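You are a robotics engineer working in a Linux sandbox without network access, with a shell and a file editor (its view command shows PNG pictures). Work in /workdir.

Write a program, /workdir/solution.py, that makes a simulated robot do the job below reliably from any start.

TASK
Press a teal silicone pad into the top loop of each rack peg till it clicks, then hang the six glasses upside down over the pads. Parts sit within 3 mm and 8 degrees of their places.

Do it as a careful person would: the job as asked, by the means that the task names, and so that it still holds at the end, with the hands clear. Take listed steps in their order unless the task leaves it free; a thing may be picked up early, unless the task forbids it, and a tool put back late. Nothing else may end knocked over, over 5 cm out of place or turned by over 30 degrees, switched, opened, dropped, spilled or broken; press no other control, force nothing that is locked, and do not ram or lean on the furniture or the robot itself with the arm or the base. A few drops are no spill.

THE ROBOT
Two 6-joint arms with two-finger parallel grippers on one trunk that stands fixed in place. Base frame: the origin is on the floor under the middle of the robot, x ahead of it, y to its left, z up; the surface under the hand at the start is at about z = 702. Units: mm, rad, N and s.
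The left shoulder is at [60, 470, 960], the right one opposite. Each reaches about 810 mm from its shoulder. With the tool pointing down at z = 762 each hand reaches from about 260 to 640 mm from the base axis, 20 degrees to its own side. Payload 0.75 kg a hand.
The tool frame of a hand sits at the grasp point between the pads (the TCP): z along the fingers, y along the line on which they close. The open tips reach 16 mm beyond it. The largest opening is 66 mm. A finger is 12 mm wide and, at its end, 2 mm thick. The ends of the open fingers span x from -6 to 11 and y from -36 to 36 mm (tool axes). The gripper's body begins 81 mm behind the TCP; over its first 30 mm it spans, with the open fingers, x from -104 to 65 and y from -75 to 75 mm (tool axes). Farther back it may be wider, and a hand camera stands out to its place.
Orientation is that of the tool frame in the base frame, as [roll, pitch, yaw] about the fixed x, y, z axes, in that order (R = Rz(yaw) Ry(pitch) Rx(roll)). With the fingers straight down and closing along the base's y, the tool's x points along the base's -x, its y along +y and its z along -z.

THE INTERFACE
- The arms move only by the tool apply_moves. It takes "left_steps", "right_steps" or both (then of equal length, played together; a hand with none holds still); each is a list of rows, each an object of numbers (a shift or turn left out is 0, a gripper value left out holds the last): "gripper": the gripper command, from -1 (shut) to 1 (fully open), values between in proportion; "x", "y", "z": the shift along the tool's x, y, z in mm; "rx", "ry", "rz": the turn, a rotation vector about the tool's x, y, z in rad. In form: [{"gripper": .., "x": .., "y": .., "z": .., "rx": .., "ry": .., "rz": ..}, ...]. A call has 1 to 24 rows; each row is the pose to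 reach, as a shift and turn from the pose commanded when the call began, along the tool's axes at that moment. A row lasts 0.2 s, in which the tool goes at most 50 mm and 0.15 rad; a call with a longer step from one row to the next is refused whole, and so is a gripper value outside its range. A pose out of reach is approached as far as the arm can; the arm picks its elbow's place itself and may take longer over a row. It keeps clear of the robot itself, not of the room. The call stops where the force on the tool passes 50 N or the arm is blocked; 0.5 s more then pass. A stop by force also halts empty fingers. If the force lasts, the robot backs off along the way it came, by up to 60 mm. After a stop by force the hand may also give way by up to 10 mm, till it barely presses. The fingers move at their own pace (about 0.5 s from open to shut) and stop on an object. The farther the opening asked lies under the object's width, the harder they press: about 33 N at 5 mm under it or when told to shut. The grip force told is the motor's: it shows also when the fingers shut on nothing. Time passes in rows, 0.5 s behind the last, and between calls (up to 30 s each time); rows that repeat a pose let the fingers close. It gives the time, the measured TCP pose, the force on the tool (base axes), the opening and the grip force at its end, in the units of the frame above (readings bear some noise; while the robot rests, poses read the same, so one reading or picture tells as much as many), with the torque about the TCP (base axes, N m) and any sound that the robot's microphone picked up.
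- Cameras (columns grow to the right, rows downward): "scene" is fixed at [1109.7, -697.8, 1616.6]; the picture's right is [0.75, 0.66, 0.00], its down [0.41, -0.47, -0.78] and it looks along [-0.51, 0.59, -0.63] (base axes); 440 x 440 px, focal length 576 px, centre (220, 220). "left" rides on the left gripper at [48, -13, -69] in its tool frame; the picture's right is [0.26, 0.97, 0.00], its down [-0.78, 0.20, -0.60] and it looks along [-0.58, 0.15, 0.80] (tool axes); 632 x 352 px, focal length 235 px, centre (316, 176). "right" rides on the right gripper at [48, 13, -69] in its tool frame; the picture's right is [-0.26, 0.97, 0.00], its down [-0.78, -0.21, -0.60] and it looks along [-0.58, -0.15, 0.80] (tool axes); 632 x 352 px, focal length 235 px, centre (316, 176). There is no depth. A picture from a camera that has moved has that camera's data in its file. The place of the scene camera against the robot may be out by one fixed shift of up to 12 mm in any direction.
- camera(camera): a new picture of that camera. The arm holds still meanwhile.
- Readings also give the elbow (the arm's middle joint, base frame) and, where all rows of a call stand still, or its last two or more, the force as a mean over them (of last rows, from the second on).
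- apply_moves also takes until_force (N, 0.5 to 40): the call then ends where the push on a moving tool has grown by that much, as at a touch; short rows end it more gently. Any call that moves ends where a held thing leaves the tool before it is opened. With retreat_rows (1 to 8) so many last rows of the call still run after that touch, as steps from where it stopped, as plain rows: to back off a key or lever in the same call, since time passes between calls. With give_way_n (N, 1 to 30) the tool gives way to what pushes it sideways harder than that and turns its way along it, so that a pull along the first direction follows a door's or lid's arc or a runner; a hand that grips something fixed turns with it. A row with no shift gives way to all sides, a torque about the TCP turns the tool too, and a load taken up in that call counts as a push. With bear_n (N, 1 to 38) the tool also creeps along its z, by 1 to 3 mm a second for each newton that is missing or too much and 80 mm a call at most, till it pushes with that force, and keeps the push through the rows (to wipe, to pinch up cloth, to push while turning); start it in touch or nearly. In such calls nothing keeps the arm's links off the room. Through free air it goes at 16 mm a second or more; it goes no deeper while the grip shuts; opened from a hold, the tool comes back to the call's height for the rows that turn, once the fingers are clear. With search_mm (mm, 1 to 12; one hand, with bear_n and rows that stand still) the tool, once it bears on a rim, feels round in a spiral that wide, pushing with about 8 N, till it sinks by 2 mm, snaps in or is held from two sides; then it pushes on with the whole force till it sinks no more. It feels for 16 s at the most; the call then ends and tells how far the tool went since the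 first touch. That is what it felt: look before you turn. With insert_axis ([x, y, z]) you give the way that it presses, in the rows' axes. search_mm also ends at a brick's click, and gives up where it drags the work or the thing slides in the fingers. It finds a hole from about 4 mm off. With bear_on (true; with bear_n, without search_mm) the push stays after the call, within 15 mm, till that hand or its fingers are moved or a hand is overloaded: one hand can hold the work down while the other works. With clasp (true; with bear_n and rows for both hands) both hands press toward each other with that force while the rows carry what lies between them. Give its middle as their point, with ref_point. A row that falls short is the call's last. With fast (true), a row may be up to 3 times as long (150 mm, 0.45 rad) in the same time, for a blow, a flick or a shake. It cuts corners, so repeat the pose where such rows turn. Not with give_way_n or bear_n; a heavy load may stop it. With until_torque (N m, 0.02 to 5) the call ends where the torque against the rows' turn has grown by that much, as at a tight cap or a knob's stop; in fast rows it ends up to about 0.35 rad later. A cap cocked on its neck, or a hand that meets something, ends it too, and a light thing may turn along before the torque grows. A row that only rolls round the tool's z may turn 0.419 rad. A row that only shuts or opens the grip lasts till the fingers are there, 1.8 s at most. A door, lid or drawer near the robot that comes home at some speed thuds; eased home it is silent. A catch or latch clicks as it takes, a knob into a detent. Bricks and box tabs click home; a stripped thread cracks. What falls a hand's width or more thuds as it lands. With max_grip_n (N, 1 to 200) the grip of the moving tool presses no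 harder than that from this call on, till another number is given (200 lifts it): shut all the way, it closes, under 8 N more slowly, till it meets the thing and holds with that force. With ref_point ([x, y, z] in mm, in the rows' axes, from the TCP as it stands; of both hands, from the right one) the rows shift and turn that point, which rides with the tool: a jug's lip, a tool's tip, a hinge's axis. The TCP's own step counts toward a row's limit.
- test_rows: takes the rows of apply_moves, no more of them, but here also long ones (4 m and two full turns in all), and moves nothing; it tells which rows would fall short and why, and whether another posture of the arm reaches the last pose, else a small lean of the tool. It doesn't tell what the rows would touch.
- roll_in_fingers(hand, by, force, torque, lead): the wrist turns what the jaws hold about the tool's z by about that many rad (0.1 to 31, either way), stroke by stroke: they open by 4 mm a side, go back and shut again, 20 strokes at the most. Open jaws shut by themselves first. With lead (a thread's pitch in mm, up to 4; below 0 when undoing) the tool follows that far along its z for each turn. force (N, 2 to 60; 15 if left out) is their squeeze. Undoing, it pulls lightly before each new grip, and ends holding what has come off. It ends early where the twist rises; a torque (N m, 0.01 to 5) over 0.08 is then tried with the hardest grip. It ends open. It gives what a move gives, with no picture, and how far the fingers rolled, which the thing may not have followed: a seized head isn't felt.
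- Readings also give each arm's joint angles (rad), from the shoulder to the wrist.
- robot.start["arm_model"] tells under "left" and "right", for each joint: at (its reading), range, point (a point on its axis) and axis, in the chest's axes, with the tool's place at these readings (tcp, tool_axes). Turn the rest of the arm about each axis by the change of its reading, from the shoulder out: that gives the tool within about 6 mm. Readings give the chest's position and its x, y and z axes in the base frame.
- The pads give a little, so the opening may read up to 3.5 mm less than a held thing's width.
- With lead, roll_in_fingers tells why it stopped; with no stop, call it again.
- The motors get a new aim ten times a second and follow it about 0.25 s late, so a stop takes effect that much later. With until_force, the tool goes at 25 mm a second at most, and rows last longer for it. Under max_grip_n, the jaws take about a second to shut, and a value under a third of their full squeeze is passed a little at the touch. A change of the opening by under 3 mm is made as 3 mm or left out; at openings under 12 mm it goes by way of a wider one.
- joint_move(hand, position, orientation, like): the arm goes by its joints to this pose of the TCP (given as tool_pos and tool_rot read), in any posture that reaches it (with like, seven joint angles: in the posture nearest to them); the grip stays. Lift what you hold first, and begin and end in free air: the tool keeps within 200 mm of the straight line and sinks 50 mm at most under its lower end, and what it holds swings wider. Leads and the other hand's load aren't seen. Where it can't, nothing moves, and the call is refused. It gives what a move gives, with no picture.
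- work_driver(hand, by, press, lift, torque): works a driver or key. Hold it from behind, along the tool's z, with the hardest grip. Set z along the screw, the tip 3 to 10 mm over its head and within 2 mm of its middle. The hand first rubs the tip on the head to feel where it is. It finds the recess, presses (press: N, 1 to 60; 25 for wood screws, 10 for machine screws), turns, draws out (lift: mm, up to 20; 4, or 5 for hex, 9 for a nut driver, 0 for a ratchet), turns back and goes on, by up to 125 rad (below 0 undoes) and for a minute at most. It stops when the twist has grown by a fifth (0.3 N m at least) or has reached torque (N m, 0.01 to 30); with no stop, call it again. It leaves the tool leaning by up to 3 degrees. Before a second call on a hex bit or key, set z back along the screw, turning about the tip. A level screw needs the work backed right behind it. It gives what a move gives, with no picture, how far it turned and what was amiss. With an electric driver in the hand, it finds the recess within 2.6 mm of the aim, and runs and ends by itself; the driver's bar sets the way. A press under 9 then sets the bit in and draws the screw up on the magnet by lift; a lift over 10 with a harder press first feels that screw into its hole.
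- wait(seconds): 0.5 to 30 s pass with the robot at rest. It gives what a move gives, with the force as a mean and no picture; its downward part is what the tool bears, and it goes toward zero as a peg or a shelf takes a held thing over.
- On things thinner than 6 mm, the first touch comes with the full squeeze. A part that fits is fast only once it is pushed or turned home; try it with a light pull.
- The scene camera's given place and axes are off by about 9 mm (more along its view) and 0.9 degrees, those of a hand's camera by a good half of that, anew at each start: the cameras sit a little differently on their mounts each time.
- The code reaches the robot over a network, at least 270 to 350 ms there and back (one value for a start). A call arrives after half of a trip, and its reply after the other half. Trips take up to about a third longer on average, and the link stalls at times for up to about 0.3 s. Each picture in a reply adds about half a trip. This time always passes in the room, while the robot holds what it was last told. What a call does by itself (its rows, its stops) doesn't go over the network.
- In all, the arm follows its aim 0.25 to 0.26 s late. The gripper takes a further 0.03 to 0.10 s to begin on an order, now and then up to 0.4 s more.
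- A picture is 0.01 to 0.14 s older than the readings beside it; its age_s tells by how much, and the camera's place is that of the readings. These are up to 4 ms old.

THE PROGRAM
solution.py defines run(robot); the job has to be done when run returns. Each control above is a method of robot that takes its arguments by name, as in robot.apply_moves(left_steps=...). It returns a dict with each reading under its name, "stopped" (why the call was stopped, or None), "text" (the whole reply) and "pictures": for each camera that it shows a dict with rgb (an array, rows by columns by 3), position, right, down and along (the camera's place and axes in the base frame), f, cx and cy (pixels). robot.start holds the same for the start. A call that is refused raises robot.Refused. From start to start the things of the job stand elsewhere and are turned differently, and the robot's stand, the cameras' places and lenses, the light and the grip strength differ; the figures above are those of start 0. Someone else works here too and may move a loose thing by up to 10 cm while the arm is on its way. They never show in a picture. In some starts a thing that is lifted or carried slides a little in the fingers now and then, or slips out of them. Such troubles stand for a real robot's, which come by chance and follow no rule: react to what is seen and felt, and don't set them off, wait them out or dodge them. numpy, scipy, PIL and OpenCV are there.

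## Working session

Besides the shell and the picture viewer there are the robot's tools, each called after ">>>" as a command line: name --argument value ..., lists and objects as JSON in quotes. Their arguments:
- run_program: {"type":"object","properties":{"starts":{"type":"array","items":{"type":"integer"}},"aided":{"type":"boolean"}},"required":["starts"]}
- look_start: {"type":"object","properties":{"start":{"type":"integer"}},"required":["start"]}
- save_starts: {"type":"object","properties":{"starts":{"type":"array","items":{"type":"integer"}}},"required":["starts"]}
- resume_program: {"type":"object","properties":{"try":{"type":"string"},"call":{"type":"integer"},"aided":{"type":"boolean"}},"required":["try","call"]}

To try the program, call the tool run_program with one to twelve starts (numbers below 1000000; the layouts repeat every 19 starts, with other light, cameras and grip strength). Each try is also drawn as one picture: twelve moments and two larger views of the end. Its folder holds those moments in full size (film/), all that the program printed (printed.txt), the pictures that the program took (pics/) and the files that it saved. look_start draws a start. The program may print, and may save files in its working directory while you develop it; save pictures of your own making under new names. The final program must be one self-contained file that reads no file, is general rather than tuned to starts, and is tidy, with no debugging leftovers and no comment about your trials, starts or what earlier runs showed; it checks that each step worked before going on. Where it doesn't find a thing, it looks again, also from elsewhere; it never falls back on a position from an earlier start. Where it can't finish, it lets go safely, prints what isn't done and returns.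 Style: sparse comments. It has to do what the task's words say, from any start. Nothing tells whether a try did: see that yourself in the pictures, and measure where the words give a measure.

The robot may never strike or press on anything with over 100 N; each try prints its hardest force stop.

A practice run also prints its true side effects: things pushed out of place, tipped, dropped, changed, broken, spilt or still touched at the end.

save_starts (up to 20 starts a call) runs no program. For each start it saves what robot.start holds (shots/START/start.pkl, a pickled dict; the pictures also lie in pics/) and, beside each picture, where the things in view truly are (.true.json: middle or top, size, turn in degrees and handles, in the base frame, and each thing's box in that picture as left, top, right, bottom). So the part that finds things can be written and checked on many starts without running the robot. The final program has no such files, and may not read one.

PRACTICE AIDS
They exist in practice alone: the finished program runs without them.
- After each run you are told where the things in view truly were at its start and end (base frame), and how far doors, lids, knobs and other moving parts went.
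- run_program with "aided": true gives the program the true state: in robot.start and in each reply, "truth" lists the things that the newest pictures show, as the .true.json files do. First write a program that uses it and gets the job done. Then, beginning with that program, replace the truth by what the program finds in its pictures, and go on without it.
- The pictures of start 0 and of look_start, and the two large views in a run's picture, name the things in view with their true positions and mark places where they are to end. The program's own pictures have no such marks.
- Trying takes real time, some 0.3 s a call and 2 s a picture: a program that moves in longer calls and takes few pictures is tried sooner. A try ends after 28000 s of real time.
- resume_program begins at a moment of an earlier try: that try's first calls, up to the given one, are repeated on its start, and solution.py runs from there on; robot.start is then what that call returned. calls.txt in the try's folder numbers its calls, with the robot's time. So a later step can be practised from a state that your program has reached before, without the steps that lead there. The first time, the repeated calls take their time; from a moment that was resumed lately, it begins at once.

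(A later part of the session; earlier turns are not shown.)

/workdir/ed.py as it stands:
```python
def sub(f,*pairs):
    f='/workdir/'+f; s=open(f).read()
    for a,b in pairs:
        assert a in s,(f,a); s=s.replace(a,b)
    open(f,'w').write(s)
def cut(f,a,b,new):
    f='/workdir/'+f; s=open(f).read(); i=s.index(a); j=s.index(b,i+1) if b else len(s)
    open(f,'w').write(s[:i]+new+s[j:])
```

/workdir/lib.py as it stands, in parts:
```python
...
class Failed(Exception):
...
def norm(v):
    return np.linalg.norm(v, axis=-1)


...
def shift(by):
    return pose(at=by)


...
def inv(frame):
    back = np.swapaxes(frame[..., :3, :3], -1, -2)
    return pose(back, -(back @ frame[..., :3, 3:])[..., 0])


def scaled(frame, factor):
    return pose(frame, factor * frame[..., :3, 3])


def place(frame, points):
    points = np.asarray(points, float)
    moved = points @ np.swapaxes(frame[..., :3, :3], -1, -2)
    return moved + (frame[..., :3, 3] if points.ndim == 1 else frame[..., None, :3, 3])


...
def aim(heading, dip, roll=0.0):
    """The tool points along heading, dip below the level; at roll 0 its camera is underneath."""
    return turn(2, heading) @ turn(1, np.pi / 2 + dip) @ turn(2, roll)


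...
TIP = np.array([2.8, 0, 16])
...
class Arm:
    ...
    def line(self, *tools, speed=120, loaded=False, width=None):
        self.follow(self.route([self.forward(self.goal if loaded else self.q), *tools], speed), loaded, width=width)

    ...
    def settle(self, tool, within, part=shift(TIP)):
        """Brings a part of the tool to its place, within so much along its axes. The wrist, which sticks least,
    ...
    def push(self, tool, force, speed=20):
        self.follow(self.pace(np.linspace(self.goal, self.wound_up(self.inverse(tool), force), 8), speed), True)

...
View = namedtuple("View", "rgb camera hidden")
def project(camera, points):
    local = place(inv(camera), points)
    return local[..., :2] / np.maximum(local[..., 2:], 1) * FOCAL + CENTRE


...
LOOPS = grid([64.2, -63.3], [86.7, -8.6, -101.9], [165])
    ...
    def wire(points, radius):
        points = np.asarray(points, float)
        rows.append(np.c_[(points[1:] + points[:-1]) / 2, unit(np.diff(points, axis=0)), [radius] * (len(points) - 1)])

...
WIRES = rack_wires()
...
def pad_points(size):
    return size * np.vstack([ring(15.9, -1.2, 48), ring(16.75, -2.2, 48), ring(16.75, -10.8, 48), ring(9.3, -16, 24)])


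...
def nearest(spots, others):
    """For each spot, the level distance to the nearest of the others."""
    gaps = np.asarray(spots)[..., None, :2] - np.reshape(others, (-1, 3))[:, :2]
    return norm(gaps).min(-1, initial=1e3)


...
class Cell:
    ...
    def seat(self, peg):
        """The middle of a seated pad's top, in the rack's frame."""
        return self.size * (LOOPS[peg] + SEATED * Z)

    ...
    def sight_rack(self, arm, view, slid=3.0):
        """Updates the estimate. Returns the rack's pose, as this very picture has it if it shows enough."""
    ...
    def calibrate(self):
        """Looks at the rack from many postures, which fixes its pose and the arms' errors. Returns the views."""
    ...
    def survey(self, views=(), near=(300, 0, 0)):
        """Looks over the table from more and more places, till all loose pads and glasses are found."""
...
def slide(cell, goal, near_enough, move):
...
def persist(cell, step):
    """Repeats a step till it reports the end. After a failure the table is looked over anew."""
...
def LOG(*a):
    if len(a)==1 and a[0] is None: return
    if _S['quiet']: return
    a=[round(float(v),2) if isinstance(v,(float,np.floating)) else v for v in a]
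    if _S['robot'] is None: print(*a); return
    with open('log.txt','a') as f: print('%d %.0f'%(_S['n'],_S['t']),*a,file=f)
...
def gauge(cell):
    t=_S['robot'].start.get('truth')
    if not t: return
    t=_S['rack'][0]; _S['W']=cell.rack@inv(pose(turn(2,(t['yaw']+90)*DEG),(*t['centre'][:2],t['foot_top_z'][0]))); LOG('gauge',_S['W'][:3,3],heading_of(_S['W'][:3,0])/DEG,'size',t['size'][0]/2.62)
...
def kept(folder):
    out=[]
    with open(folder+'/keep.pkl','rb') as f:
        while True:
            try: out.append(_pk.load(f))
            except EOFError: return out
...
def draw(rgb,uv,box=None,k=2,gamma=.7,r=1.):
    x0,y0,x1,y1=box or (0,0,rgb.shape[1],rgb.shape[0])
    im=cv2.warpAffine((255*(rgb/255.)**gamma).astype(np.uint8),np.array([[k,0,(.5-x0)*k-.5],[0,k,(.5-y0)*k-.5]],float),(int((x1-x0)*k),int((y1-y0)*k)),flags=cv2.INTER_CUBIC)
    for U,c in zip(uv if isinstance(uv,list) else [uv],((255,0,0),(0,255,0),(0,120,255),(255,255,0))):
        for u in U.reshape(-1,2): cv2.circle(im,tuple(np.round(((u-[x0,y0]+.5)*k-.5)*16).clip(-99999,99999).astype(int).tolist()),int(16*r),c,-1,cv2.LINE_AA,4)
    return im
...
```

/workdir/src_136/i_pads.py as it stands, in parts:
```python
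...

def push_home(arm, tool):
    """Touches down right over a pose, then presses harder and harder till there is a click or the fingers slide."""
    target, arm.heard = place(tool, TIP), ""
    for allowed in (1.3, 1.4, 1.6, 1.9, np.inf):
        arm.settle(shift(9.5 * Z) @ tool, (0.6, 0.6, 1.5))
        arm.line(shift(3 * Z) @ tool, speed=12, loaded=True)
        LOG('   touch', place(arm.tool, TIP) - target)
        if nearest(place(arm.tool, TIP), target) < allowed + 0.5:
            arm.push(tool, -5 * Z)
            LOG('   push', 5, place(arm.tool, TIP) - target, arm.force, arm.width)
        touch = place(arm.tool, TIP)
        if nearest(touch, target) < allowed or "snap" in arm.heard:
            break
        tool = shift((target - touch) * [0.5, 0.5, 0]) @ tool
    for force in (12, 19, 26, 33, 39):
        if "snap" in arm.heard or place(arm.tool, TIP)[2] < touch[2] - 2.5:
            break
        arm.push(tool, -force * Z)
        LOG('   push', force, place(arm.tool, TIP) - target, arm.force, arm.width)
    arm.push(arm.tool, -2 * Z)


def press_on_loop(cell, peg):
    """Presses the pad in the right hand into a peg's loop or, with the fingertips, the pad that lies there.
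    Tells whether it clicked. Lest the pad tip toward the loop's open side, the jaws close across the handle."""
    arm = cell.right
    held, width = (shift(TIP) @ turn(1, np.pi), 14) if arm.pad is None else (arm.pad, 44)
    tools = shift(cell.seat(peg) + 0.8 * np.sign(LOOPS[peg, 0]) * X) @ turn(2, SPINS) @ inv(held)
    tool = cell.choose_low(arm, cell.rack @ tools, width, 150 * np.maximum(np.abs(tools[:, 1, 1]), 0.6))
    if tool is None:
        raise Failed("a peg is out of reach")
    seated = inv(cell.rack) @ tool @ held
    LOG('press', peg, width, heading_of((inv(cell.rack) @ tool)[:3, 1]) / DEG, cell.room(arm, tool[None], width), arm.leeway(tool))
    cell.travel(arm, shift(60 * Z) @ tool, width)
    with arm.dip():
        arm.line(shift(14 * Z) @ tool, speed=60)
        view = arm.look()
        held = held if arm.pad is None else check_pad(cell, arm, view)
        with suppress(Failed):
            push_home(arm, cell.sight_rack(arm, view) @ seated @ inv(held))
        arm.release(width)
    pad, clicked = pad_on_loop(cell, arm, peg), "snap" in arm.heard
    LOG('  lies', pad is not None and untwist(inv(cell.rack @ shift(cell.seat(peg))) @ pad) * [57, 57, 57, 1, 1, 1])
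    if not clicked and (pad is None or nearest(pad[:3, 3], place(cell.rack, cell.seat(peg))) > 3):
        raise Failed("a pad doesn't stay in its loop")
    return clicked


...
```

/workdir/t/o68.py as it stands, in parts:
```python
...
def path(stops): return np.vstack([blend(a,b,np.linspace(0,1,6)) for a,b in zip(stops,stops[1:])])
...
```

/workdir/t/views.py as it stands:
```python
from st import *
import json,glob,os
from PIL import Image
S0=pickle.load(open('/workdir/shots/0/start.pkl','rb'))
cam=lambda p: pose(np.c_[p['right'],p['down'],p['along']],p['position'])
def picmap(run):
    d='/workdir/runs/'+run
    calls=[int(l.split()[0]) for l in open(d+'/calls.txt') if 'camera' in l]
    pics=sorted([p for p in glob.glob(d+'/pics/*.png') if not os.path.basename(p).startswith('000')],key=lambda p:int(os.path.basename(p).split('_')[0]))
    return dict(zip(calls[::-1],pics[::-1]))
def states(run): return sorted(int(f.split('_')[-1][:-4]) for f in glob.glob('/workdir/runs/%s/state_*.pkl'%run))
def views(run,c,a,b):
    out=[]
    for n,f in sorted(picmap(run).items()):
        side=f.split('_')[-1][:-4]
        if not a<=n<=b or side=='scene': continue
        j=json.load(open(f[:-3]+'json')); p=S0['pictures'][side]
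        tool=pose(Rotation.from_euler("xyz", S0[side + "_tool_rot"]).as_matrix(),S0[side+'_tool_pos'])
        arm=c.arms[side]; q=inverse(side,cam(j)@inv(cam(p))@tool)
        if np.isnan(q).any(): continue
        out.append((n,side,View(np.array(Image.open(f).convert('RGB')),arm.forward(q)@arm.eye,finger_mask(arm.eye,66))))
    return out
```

```bash
cd /workdir/t && cat > o84.py <<'EOF'
from o83 import *
for peg in range(6):
  for flip in (0,1):
    L=[s for s in S if s['w']==44 and s['peg']==peg and (abs(s['head'])>90)==flip]
    if not L: continue
    P=np.array([q[1] for s in L for q in s['seq'] if q[0]==5]); E=P[P[:,2]<4.9]
    T=np.array([s['seq'][0][1] for s in L])
    print(peg,flip,len(L),'first touch',T.mean(0).round(1),T.std(0).round(1),'entered',E.mean(0).round(1),E.min(0).round(1),E.max(0).round(1),'not',P[P[:,2]>=4.9].round(1).tolist())
EOF
python o84.py; cat > o85.py <<'EOF'
from o83 import *
ims=[]
for run,peg,k in (('136_start140',2,0),('136_start137',4,0),('132_start133',2,0),('130_start125',5,0),('130_start124',3,0),('136_start131',0,0),('136_start142',2,0),('136_start138',4,0)):
    s=[s for s in S if s['run']==run and s['peg']==peg][k]; K=[k for k in kept('/workdir/runs/'+run) if k['n']==s['nh']]
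    h=[k for k in K if k['tag']=='held'][0]; g=[k for k in K if k['tag']=='sight'][0]; v=View(*h['view'])
    u=project(v.camera,h['seen'][:3,3]); box=(int(u[0])-52,int(u[1])-95,int(u[0])+53,int(u[1])+25)
    print(run,peg,g['count'],place(scaled(g['camera'],h['size'])@inv(v.camera),h['seen'][:3,3])-h['size']*(LOOPS[peg]+12*Z))
    ims.append(draw(v.rgb,[project(g['camera'],WIRES[:,:3]),project(v.camera,place(h['seen'],pad_points(h['size'])[:48:2]))],box,3,.6))
Image.fromarray(np.vstack([np.hstack(ims[i:i+4]) for i in range(0,len(ims),4)])).save("/tmp/b.png")
EOF
python o85.py
```

```text
0 0 7 first touch [-0.3  0.7  4.8] [0.6 1.1 1.5] entered [0.1 0.7 3.2] [-1.  -0.4  2.8] [0.8 2.5 3.8] not []
0 1 21 first touch [0.2 0.6 4.9] [0.6 0.7 1.7] entered [0.1 0.5 2.3] [-0.7 -0.2 -1.8] [0.6 2.  4.5] not [[0.9, 0.9, 5.2], [1.2, -0.6, 5.5], [1.5, 1.2, 6.3], [-0.2, 1.7, 6.0], [1.4, 0.1, 6.2]]
1 0 15 first touch [0.3 0.2 3.9] [0.8 0.4 1.2] entered [0.3 0.4 2.5] [-0.5 -0.4  1. ] [1.2 1.3 4. ] not []
1 1 13 first touch [0.3 0.6 4.5] [0.8 0.6 1.2] entered [0.1 0.4 2.1] [-1.4 -1.   0.7] [1.3 2.1 3.3] not [[-0.6, 0.2, 5.4]]
2 0 15 first touch [0.7 0.9 5.5] [0.9 1.  1.6] entered [0.3 0.4 3.1] [-1.  -0.6  1.3] [1.8 1.4 4.3] not [[1.0, 1.6, 6.0], [1.3, 0.4, 6.2], [1.1, -0.7, 6.4], [0.1, 1.4, 8.5], [0.4, 0.7, 5.0], [1.3, 0.2, 7.6], [0.4, 1.1, 7.6]]
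2 1 14 first touch [0.2 0.7 4.4] [0.6 1.1 1.5] entered [ 0.2 -0.1  1.7] [-1.  -1.5 -0.4] [1.3 2.  3.4] not [[0.7, 2.3, 6.4], [0.9, 1.9, 6.4], [-1.0, 0.7, 6.4]]
3 0 5 first touch [0.1 0.7 5.6] [1.  0.6 1.2] entered [ 0.1 -0.2  1.9] [-1.1 -2.5 -0.4] [1.  0.7 4. ] not []
3 1 24 first touch [0.2 0.3 4.3] [0.6 0.7 1.3] entered [0.  0.2 2.8] [-1.3 -2.3  0.7] [1.2 2.1 4.6] not [[0.5, 2.7, 7.9], [0.7, 2.3, 8.1], [-0.1, 0.4, 5.0]]
4 0 2 first touch [ 1.1 -0.3  3.5] [0.6 0.2 0.1] entered [ 0.2 -0.5  1.6] [-0.7 -1.2  0.2] [1.7 0.2 2.5] not []
4 1 27 first touch [-0.1  0.7  4.5] [0.6 0.8 1.3] entered [0.1 0.4 2.7] [-1.7 -1.4 -0. ] [1.8 1.7 4.1] not [[-0.8, 0.9, 6.6]]
5 0 3 first touch [-0.6 -0.1  3.6] [0.2 0.2 0.5] entered [-0.7 -0.1  2.2] [-1.  -0.4  1.6] [-0.6  0.4  2.8] not []
5 1 25 first touch [0.1 0.5 5. ] [0.8 1.  1.1] entered [0.2 0.4 3.9] [-0.8 -1.2  2.6] [1.5 1.9 4.7] not [[0.8, 0.3, 6.3], [0.8, 0.0, 6.3]]
136_start140 2 76 [-0.4   1.5  17.84]
136_start137 4 80 [-2.2   0.05 14.95]
132_start133 2 45 [ 1.6   0.56 16.66]
130_start125 5 79 [-1.02  0.05 17.96]
130_start124 3 83 [-1.13 -0.95 17.07]
136_start131 0 47 [ 0.9  -1.38 14.28]
136_start142 2 49 [ 1.2   0.41 10.89]
136_start138 4 86 [-0.97  1.25 15.28]
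```

View /tmp/b.png

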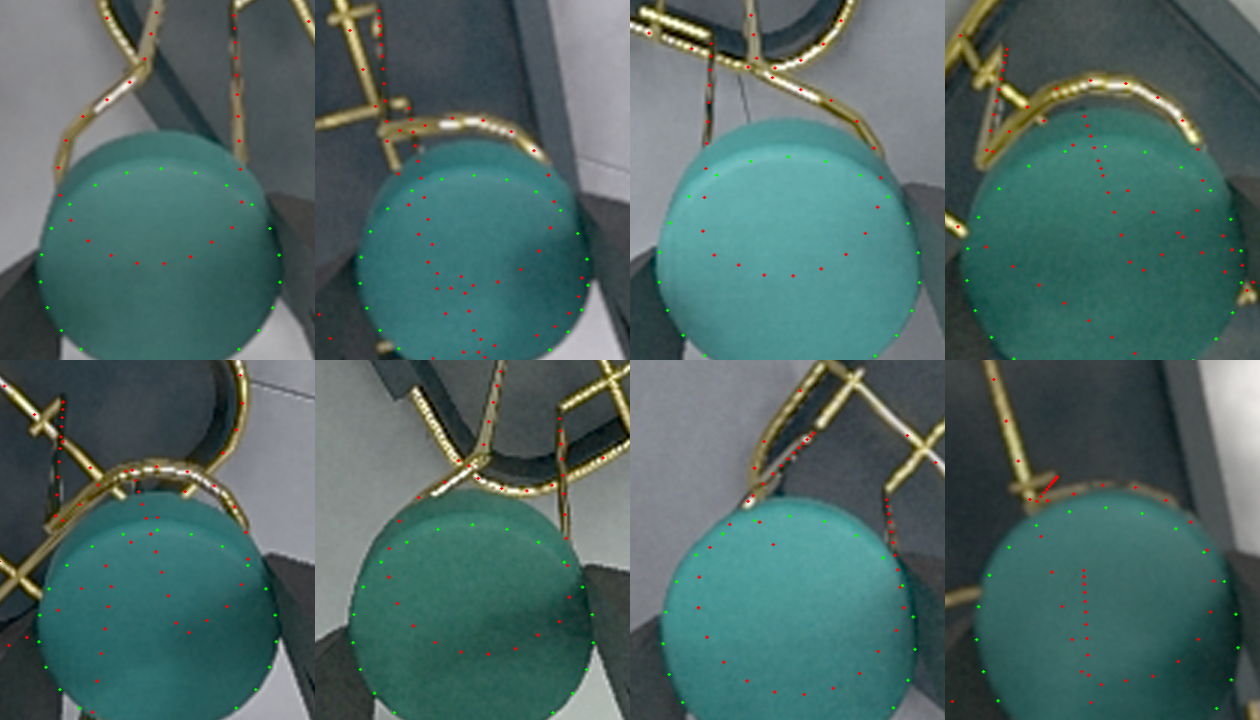

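```bash
cd /workdir && cat > /tmp/e.py <<'EOF'
import sys; sys.path.insert(0,'/workdir')
from ed import *
cut('src/i_pads.py','def push_home(','def press_on_loop','''def touch_down(arm, tool):
    """Sets the hand down right over a pose, and not high up, as when a plug rests on the wire. Returns its aim."""
    target, lowest = place(tool, TIP), np.inf
    for lenience in np.linspace(0, 1, 6):
        arm.settle(shift(9.5 * Z) @ tool, (0.6, 0.6, 1.5))
        arm.line(shift(3 * Z) @ tool, speed=12, loaded=True)
        LOG('   touch', place(arm.tool, TIP) - target)
        if nearest(place(arm.tool, TIP), target) < 2.2 + lenience:
            arm.push(tool, -5 * Z)
            LOG('   push', 5, place(arm.tool, TIP) - target, arm.force, arm.width)
        miss = place(arm.tool, TIP) - target
        lowest, allowed = min(lowest, miss[2]), max(1.3 + lenience, 2 * (miss[2] < 3.6))
        if "snap" in arm.heard or norm(miss[:2]) < allowed and miss[2] < min(lowest + 2.5, 4.9 + 8 * lenience):
            return tool
        tool = shift(miss * [-0.5, -0.5, 0]) @ tool
    raise Failed("a pad doesn't find into its loop")


def push_home(arm, tool):
    """Presses harder and harder till there is a click or the fingers slide. A pad that is left loose and off the
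    middle counts as a failure, since it would fall if it were let go."""
    arm.heard = ""
    aimed, touch = touch_down(arm, tool), place(arm.tool, TIP)
    with suppress(Failed):
        for force in (12, 19, 26, 33, 39):
            if "snap" in arm.heard or place(arm.tool, TIP)[2] < touch[2] - 2.5:
                break
            arm.push(aimed, -force * Z)
            LOG('   push', force, place(arm.tool, TIP) - place(tool, TIP), arm.force, arm.width)
    pressed = place(arm.tool, TIP)
    with suppress(Failed):
        arm.push(arm.tool, -2 * Z)
    if "snap" not in arm.heard and (nearest(pressed, touch) > 1.4 or nearest(pressed, place(tool, TIP)) > 1.8):
        raise Failed("a pad slips aside on its loop")


''')
sub('src/i_pads.py',('''        with suppress(Failed):
            push_home(arm, cell.sight_rack(arm, view) @ seated @ inv(held))
''','''        push_home(arm, cell.sight_rack(arm, view) @ seated @ inv(held))
'''),('cell.seat(peg) + 0.8 * np.sign(LOOPS[peg, 0]) * X','cell.seat(peg) + (0.8 * np.sign(LOOPS[peg, 0]) - 0.4, -0.3, 0)'))
EOF
python /tmp/e.py && cat > t/e52.py <<'EOF'
def _run(robot):
    cell=Cell(robot); views,cell.home=cell.calibrate(),cell.rack; LOG(gauge(cell)); cell.survey(views)
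    for step in (clear_way,bring_rack,fit_next_pad): persist(cell,step)
EOF
python build.py t/e52.py; ./L 136_start139 | awk '$1>=515 && $1<=531' | cut -c1-150;  ./L 132_start130 | awk '$1>=476 && $1<=491' | cut -c1-150; grep -h gripw runs/13[026]*/log.txt | awk '{print int($4)}' | sort -n | uniq -c | tr '\n' ' '; cat src/l_fallen.py
```

```text
517 1137 offered 3.7
521 1146 foot 100 [-0.77 -2.05 0.45 2.99 -1.68 -2.9 ] 0.55
523 1149 foot 70 [1.61 -2.48 -0.04 -0.88 5.06 3.58] 0.58
525 1152 foot 35 [0.12 -4.59 0.18 0.43 0.74 1.45] 0.56
528 1160 at [-0.12 -0.17 0.15 0.36 0.2 0.65]
529 1162 width 65.3
531 1166 FAILED the right hand doesn't get hold of a glass
531 1166 aside [357. 213. 709.05] lean 4.19
478 1045 offered 3.7
482 1054 foot 100 [-1.78 -3.19 -0.36 0.25 -0.07 0.78] 0.52
484 1057 foot 70 [1.86 -2.65 0.34 2.13 -0.51 2.47] 0.54
486 1060 foot 35 [0.98 -2.7 -0.01 0.8 0.28 0.76] 0.51
488 1066 at [-0.12 0.04 0.08 -1.21 0.48 0.07]
489 1068 width 65.4
491 1073 FAILED the right hand doesn't get hold of a glass
491 1073 aside [357. 158. 700.2] lean 4.62
      2 59      12 60      28 61      50 62     101 63      22 64       2 65 # ---- Glasses that have slipped and fallen

def plan_raising(cell, glass):
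    """An arm and its tool poses: down before a lying glass's mouth, in over its wall, and up with it till it stands."""
    spot, share = np.r_[place(glass, GLASS_HEIGHT / 2 * Z)[:2], cell.table + 4], np.linspace(0, 1, 7)[:, None]
    rising = tipped_glass(spot, heading_of(glass[:3, 2]) + share * SPINS[9::9], LYING * (1 - share), cell.size)
    coming = np.array([shift(110 * Z) @ glass @ shift(29 * Z), glass @ shift(29 * Z), glass])
    stages, grips = np.vstack([np.broadcast_to(coming[:, None], rising[:3].shape), rising]), rim_grips(cell, 0 * Z)[0]
    tools = (stages[:, :, None] @ grips[place(glass @ grips, TIP)[:, 2] > cell.table + 22]).reshape(10, -1, 4, 4)
    for arm in (cell.left, cell.right):
        steady = (np.abs(np.diff(arm.inverse(tools), axis=0)) < 0.9).all((0, 2))
        ways = tools[:, steady & (arm.leeway(tools).min(0) > 0.1)]
        room = np.min([cell.room(arm, stage, 30) for stage in ways], 0)
        if (room > 6).any():
            merit = np.minimum(room, 25) - 15 * ways[:, :, 2, 2].max(0) - 2 * np.ptp(arm.inverse(ways), 0).sum(1)
            return arm, ways[:, np.argmax(np.where(room > 6, merit, -np.inf))]
    return None


def raise_glass(cell, arm, tools):
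    LOG('raise', arm.side, angle_between(tools[:, :3, 2], -Z) / DEG)
    cell.travel(arm, tools[0], width=30)
    with arm.dip():
        with suppress(Failed):
            arm.line(*tools[1:3], speed=45)
            if arm.grip(0) > 1.2:
                arm.line(*tools[3:], speed=60)
                arm.lower(shift(-2 * Z) @ tools[-1])
            else:
                arm.line(tools[1], speed=45)
        LOG('  raised', arm.width)
        arm.release(30)


def pull_glass(cell, glass):
    """Draws a lying glass along foot first, with the open fingers set astride it."""
    flip, lean = grid([0, np.pi], np.arange(-45, 46, 15) * DEG).T
    top, pull = shift(place(glass, 20 * Z) + 22 * Z), shift(glass[:3, 2] * [-90, -90, 0])
    tools = top @ turn(2, heading_of(glass[:3, 2]) + flip) @ turn(1, np.pi + lean) @ shift(-TIP)
    for arm in (cell.left, cell.right):
        room = np.min([cell.room(arm, move @ tools, 60) for move in (shift(60 * Z), np.eye(4), pull)], 0)
        best = cell.choose(arm, tools, room, 100 * np.abs(lean))
        if best is not None and off_rack(cell.rack, (pull @ glass)[:3, 3]) > 30:
            LOG('pull', arm.side, lean[best] / DEG)
            cell.travel(arm, shift(60 * Z) @ tools[best], width=55 * cell.size)
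            with arm.dip():
                arm.line(shift(8 * Z) @ tools[best], speed=50)
                arm.lower(shift(4 * Z) @ tools[best])
                return arm.line(pull @ shift(-3 * Z) @ arm.forward(arm.goal), speed=30, loaded=True)
    raise Failed("a glass lies where no hand can get at it")


def take_upturned_glass(cell, glass):
    """Takes a glass with the right hand, or else brings it within that hand's reach with the left one."""
    for arm in (cell.right, cell.left):
        tools = glass @ turn(2, SPINS) @ inv(FIRM_HOLD)
        tool = cell.choose_low(arm, tools, OPEN, 100 * (arm.leeway(shift(100 * Z) @ tools) < 0.1))
        if tool is not None and arm.leeway(shift(100 * Z) @ tool) > 0.1:
            cell.travel(arm, shift(100 * Z) @ tool, width=OPEN)
            with arm.dip():
                grip_foot(arm, find_foot(cell, arm, tool @ FIRM_HOLD), FIRM_HOLD)
            return None if arm is cell.right else set_aside(cell, arm)
    raise Failed("a glass stands where no hand can get at it")


def retrieve_glass(cell, glass):
    """Takes a glass that is upside down; stands one up that lies on its side, or else draws it into the open."""
    if glass[2, 2] < -0.5:
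        take_upturned_glass(cell, glass)
    elif plan := plan_raising(cell, glass):
        raise_glass(cell, *plan)
    else:
        pull_glass(cell, glass)
```

```bash
cd /workdir && ls && wc -l src/*.py && cat t/e52.py && cat src/i_pads.py
```

```text
F
G
L
P
S
__pycache__
ba0.py
ba1.py
ba2.py
ba3.py
build.py
debug.py
dev.py
ed.py
fing.py
kin.py
lib.py
mont.py
pics
plot.py
rack.py
runs
shots
solution.py
src
src_050
src_058
src_067
src_094
src_100
src_115
src_125
src_130
src_132
src_136
star.py
start0
t
t1.py
t2.py
t3.py
tab.py
tmp
tru.py
v1.png
zoom.py
   132 src/a_geometry.py
   200 src/b_arm.py
   129 src/c_image.py
   191 src/d_rack.py
    65 src/e_pad.py
   195 src/f_glass.py
    49 src/g_room.py
   274 src/h_cell.py
   243 src/i_pads.py
   166 src/j_slide.py
   297 src/k_glasses.py
    73 src/l_fallen.py
   113 src/z_run.py
  2127 total
def _run(robot):
    cell=Cell(robot); views,cell.home=cell.calibrate(),cell.rack; LOG(gauge(cell)); cell.survey(views)
    for step in (clear_way,bring_rack,fit_next_pad): persist(cell,step)
# ---- Setting things aside

def in_the_way(way, spots, margin):
    gaps = off_rack(way, spots)
    return gaps.min(0) < np.minimum(margin, gaps[0] - 1)


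def pad_can_stay(way, spots, margin=0):
    gaps, hemmed_in = off_rack(way, spots) - margin, np.maximum(255 - spots[..., 0], 0)
    return (gaps.min(0) > 45) & (gaps[-1] > 60 + hemmed_in) & (nearest(spots, SHOULDER["right"]) < 575 - margin)


def free_spots(cell):
    """Spots on the strip of table next to the robot, well in from its edges."""
    spots = grid(np.arange(258, 420, 11), np.arange(-601, 600, 11), [cell.table])
    x, y, _ = spots.T
    spots = spots[(x > 172 + 0.23 * np.abs(y)) & (x < 490 + 0.3 * y) & (place(inv(cell.way[0]), spots)[:, 1] < 420)]
    return spots[(nearest(spots, cell.pads) > 62) & (nearest(spots, cell.glasses) > 120)]


def pad_places(cell, arm):
    """Spots for a held pad, each with the tool poses that set it down as near upright as can be."""
    spots = free_spots(cell)
    spots = spots[pad_can_stay(cell.rack[None], spots, 15)]
    lasting = pad_can_stay(cell.way[np.argmin(apart(cell.way, cell.rack)):], spots, 15)
    tilt = np.ceil((angle_between(arm.pad[:3, 2], -Z) - 55 * DEG) / (np.pi / 2)) * np.pi / 2
    for spot in spots[np.argsort(spots[:, 0] + 0.5 * np.abs(spots[:, 1] + 200) - 1000 * lasting)]:
        pads = resting_pad(cell, spot, SPINS, -tilt * np.sign(arm.pad[0, 2]))
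        if tilt:
            next_grips = cap_grips(cell, pads[0], heading_of(pads[:, :3, 2]), STEEP)
            pads = pads[(cell.room(arm, next_grips, 52) > 10) & (arm.leeway(next_grips) > 0.25)]
        if len(pads):
            yield spot + cell.size * PAD_HEIGHT * Z, pads @ inv(arm.pad)


def glass_places(cell, arm):
    spots = free_spots(cell)
    spots = spots[off_rack(cell.way, spots).min(0) > 100]
    stance = shift(cell.size * GLASS_HEIGHT * Z) @ turn(0, np.pi) if arm.holds_foot else np.eye(4)
    too_far = np.maximum(nearest(spots, SHOULDER["right"]) - 590, 0) * arm.holds_foot
    for spot in spots[np.argsort(nearest(spots, cell.left.tool[:3, 3]) + 20 * too_far)]:
        yield spot, shift(spot) @ turn(2, SPINS) @ stance @ inv(arm.glass)


def set_aside(cell, arm):
    """Sets what the hand holds on a free spot next to the robot, off the rack's way."""
    places, things = (glass_places, cell.glasses) if arm.pad is None else (pad_places, cell.pads)
    width = np.clip(arm.width + 17, 30, OPEN)
    for spot, tools in places(cell, arm):
        tool = cell.choose_low(arm, tools, width)
        if tool is not None:
            LOG('aside', spot, 'lean', angle_between(tool[:3, 2], -Z) / DEG)
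            cell.travel(arm, shift(60 * Z) @ tool)
            with arm.dip():
                arm.line(shift(6 * Z) @ tool, speed=70)
                arm.line(shift(-1.5 * Z) @ tool, speed=15)
                arm.release(width)
            return things.append(spot)
    raise Failed("there is no free place on the table")


# ---- Handling pads. One that has fallen over is righted by quarter turns, from one steep lean to the other.

STEEP = 41 * DEG


def resting_pad(cell, spot, heading, tilt):
    height = cell.table + cell.size * np.interp(abs(tilt), (0, np.pi / 2, np.pi), (10, 16.75, 6))
    return shift([*spot[:2], height]) @ turn(2, heading) @ turn(1, tilt) @ shift(6 * cell.size * Z)


def find_pad(cell, view, spot):
    """The pose of a pad on the table, upright, on its edge or upside down, and how well it fits."""
    def fit(heading, tilt, spread=(0.002, 0.002, 0.002, 4, 4, 0.3)):
        return fit_pad(view, resting_pad(cell, spot, heading, tilt), spread, cell.size)

    seen, quality = fit(0, 0)
    if quality < 0.6:
        return max((fit(heading, np.pi / 2, (0.3, 0.002, 0.002, 0.3, 4, 4)) for heading in SPINS[::9]),
                   key=lambda f: f[1])
    return fit(0, np.pi) if shows_plug(view, seen, cell.size) else (seen, quality)


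def cap_grips(cell, pad, spin, lean):
    middle = np.maximum(place(pad, -6 * cell.size * Z), (-np.inf, -np.inf, cell.table + 8))
    return shift(middle) @ turn(2, spin) @ turn(1, np.pi + lean) @ shift(3 * Z - TIP)


def go_over_pad(cell, pad):
    """Brings a hand over a pad. Returns its arm and the tool pose that takes the pad across its cap."""
    spins = SPINS[::2] if abs(pad[2, 2]) > 0.5 else heading_of(pad[:3, 2]) + np.array([0, np.pi])
    leans = [0, STEEP] + ([15 * DEG, -15 * DEG, 30 * DEG] if pad[2, 2] > 0.5 else [])
    tools = cap_grips(cell, pad, *grid(spins, leans).T)
    for arm in (cell.right, cell.left):
        grip = cell.choose_low(arm, tools, 52, 50 * angle_between(tools[:, :3, 2], -pad[:3, 2]))
        if grip is not None:
            cell.travel(arm, shift(60 * Z) @ grip, width=52)
            return arm, grip
    raise Failed("a pad lies where no hand can get at it")


def check_pad(cell, arm, view):
    seen, quality = fit_pad(view, arm.tool @ arm.pad, (0.002, 0.002, 0.002, 2.5, 0.7, 1.5), cell.size)
    LOG('  held', untwist(inv(arm.tool @ arm.pad) @ seen)[3:], quality, arm.width)
    KEEP('held', view=view, seen=seen, size=cell.size)
    if quality < 0.5 or arm.width < 20:
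        raise Failed("a pad doesn't sit right between the fingers")
    arm.pad = inv(arm.tool) @ seen
    return arm.pad


def lift_pad(cell, arm, pad, grip):
    with arm.dip():
        arm.line(shift(25 * Z) @ grip, shift(1.5 * Z) @ grip, speed=70)
        arm.settle(grip, (0.9, 1.8, 0.9))
        view = arm.look()
        seen, quality = fit_pad(view, pad, (0.002, 0.002, 0.002, 1.5, 1.5, 1), cell.size)
        LOG('  between', (seen - pad)[:3, 3], quality)
        KEEP('between', view=view, seen=seen, size=cell.size)
        if quality < 0.5 or norm((seen - pad)[:3, 3]) > 5:
            raise Failed("a pad has moved")
        held = inv(arm.tool) @ seen
        arm.pad = frame_along(unit(held[:3, 2] * [1, abs(pad[2, 2]), 1]), held[:3, 3] * [1, 0, 1])
        arm.grip(0)
        LOG('  gripped', arm.width)
    check_pad(cell, arm, arm.look())
    return arm


def take_pad(cell, index):
    """Lifts a loose pad. Returns the arm that holds it."""
    pad = resting_pad(cell, cell.pads.pop(index), 0, 0)
    for _ in range(4):
        arm, grip = go_over_pad(cell, pad)
        view, expected = arm.look(), pad
        spots = [spot for spot in cell.spot_loose_pads([view]) if nearest(spot, cell.pads) > 20] or [pad[:3, 3]]
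        pad, quality = find_pad(cell, view, spots[np.argmin(nearest(spots, pad[:3, 3]))])
        moved = (pad - expected)[:3, 3]
        LOG('pad', arm.side, pad[:3, 3], moved, quality, 'lean', angle_between(grip[:3, 2], -Z) / DEG, pad[:3, 2] if pad[2, 2] < 0.5 else '')
        KEEP('pad', view=view, seen=pad, size=cell.size)
        if quality > 0.6 and norm(moved) < 12 and angle_between(pad[:3, 2], expected[:3, 2]) < 8 * DEG:
            return lift_pad(cell, arm, pad, shift(moved) @ grip)
    raise Failed("a pad isn't where it was seen")


def pad_on_loop(cell, arm, peg):
    """The pose of the pad on the loop under a hand, or None."""
    view = arm.look()
    level = cell.sight_rack(arm, view) @ shift(cell.seat(peg) + 2 * Z)
    if sample(teal(view.rgb), project(inv(level) @ view.camera, ring(9, -4, 24))[None]).clip(0, 0.3).mean() < 0.15:
        return None
    return fit_pad(view, level, (0.002, 0.25, 0.002, 4, 4, 1.5), cell.size)[0]


def clear_loop(cell, peg):
    """If a pad lies loose on a loop, takes it off and sets it on the table."""
    pad = cell.rack @ shift(cell.seat(peg))
    for _ in range(2):
        arm, grip = go_over_pad(cell, pad)
        expected, pad = pad, pad_on_loop(cell, arm, peg)
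        if pad is None:
            return
        LOG('  perched', untwist(inv(expected) @ pad) * [57, 57, 57, 1, 1, 1])
    set_aside(cell, lift_pad(cell, arm, pad, shift((pad - expected)[:3, 3]) @ grip))


def touch_down(arm, tool):
    """Sets the hand down right over a pose, and not high up, as when a plug rests on the wire. Returns its aim."""
    target, lowest = place(tool, TIP), np.inf
    for lenience in np.linspace(0, 1, 6):
        arm.settle(shift(9.5 * Z) @ tool, (0.6, 0.6, 1.5))
        arm.line(shift(3 * Z) @ tool, speed=12, loaded=True)
        LOG('   touch', place(arm.tool, TIP) - target)
        if nearest(place(arm.tool, TIP), target) < 2.2 + lenience:
            arm.push(tool, -5 * Z)
            LOG('   push', 5, place(arm.tool, TIP) - target, arm.force, arm.width)
        miss = place(arm.tool, TIP) - target
        lowest, allowed = min(lowest, miss[2]), max(1.3 + lenience, 2 * (miss[2] < 3.6))
        if "snap" in arm.heard or norm(miss[:2]) < allowed and miss[2] < min(lowest + 2.5, 4.9 + 8 * lenience):
            return tool
        tool = shift(miss * [-0.5, -0.5, 0]) @ tool
    raise Failed("a pad doesn't find into its loop")


def push_home(arm, tool):
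    """Presses harder and harder till there is a click or the fingers slide. A pad that is left loose and off the
    middle counts as a failure, since it would fall if it were let go."""
    arm.heard = ""
    aimed, touch = touch_down(arm, tool), place(arm.tool, TIP)
    with suppress(Failed):
        for force in (12, 19, 26, 33, 39):
            if "snap" in arm.heard or place(arm.tool, TIP)[2] < touch[2] - 2.5:
                break
            arm.push(aimed, -force * Z)
            LOG('   push', force, place(arm.tool, TIP) - place(tool, TIP), arm.force, arm.width)
    pressed = place(arm.tool, TIP)
    with suppress(Failed):
        arm.push(arm.tool, -2 * Z)
    if "snap" not in arm.heard and (nearest(pressed, touch) > 1.4 or nearest(pressed, place(tool, TIP)) > 1.8):
        raise Failed("a pad slips aside on its loop")


def press_on_loop(cell, peg):
    """Presses the pad in the right hand into a peg's loop or, with the fingertips, the pad that lies there.
    Tells whether it clicked. Lest the pad tip toward the loop's open side, the jaws close across the handle."""
    arm = cell.right
    held, width = (shift(TIP) @ turn(1, np.pi), 14) if arm.pad is None else (arm.pad, 44)
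    tools = shift(cell.seat(peg) + (0.8 * np.sign(LOOPS[peg, 0]) - 0.4, -0.3, 0)) @ turn(2, SPINS) @ inv(held)
    tool = cell.choose_low(arm, cell.rack @ tools, width, 150 * np.maximum(np.abs(tools[:, 1, 1]), 0.6))
    if tool is None:
        raise Failed("a peg is out of reach")
    seated = inv(cell.rack) @ tool @ held
    LOG('press', peg, width, heading_of((inv(cell.rack) @ tool)[:3, 1]) / DEG, cell.room(arm, tool[None], width), arm.leeway(tool))
    cell.travel(arm, shift(60 * Z) @ tool, width)
    with arm.dip():
        arm.line(shift(14 * Z) @ tool, speed=60)
        view = arm.look()
        held = held if arm.pad is None else check_pad(cell, arm, view)
        push_home(arm, cell.sight_rack(arm, view) @ seated @ inv(held))
        arm.release(width)
    pad, clicked = pad_on_loop(cell, arm, peg), "snap" in arm.heard
    LOG('  lies', pad is not None and untwist(inv(cell.rack @ shift(cell.seat(peg))) @ pad) * [57, 57, 57, 1, 1, 1])
    if not clicked and (pad is None or nearest(pad[:3, 3], place(cell.rack, cell.seat(peg))) > 3):
        raise Failed("a pad doesn't stay in its loop")
    return clicked


def fit_next_pad(cell, failures):
    if len(cell.padded) == 6:
        return True
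    peg = min(set(range(6)) - cell.padded)
    if failures:
        clear_loop(cell, peg)
    if not cell.pads:
        raise Failed("a pad wasn't found")
    arm = take_pad(cell, -failures % len(cell.pads))
    if arm is cell.left or angle_between(arm.pad[:3, 2], -Z) > 20 * DEG:
        set_aside(cell, arm)
    elif any(press_on_loop(cell, peg) for _ in range(2)):
        cell.padded.add(peg)
    else:
        raise Failed("a pad doesn't click in")
    return False
```

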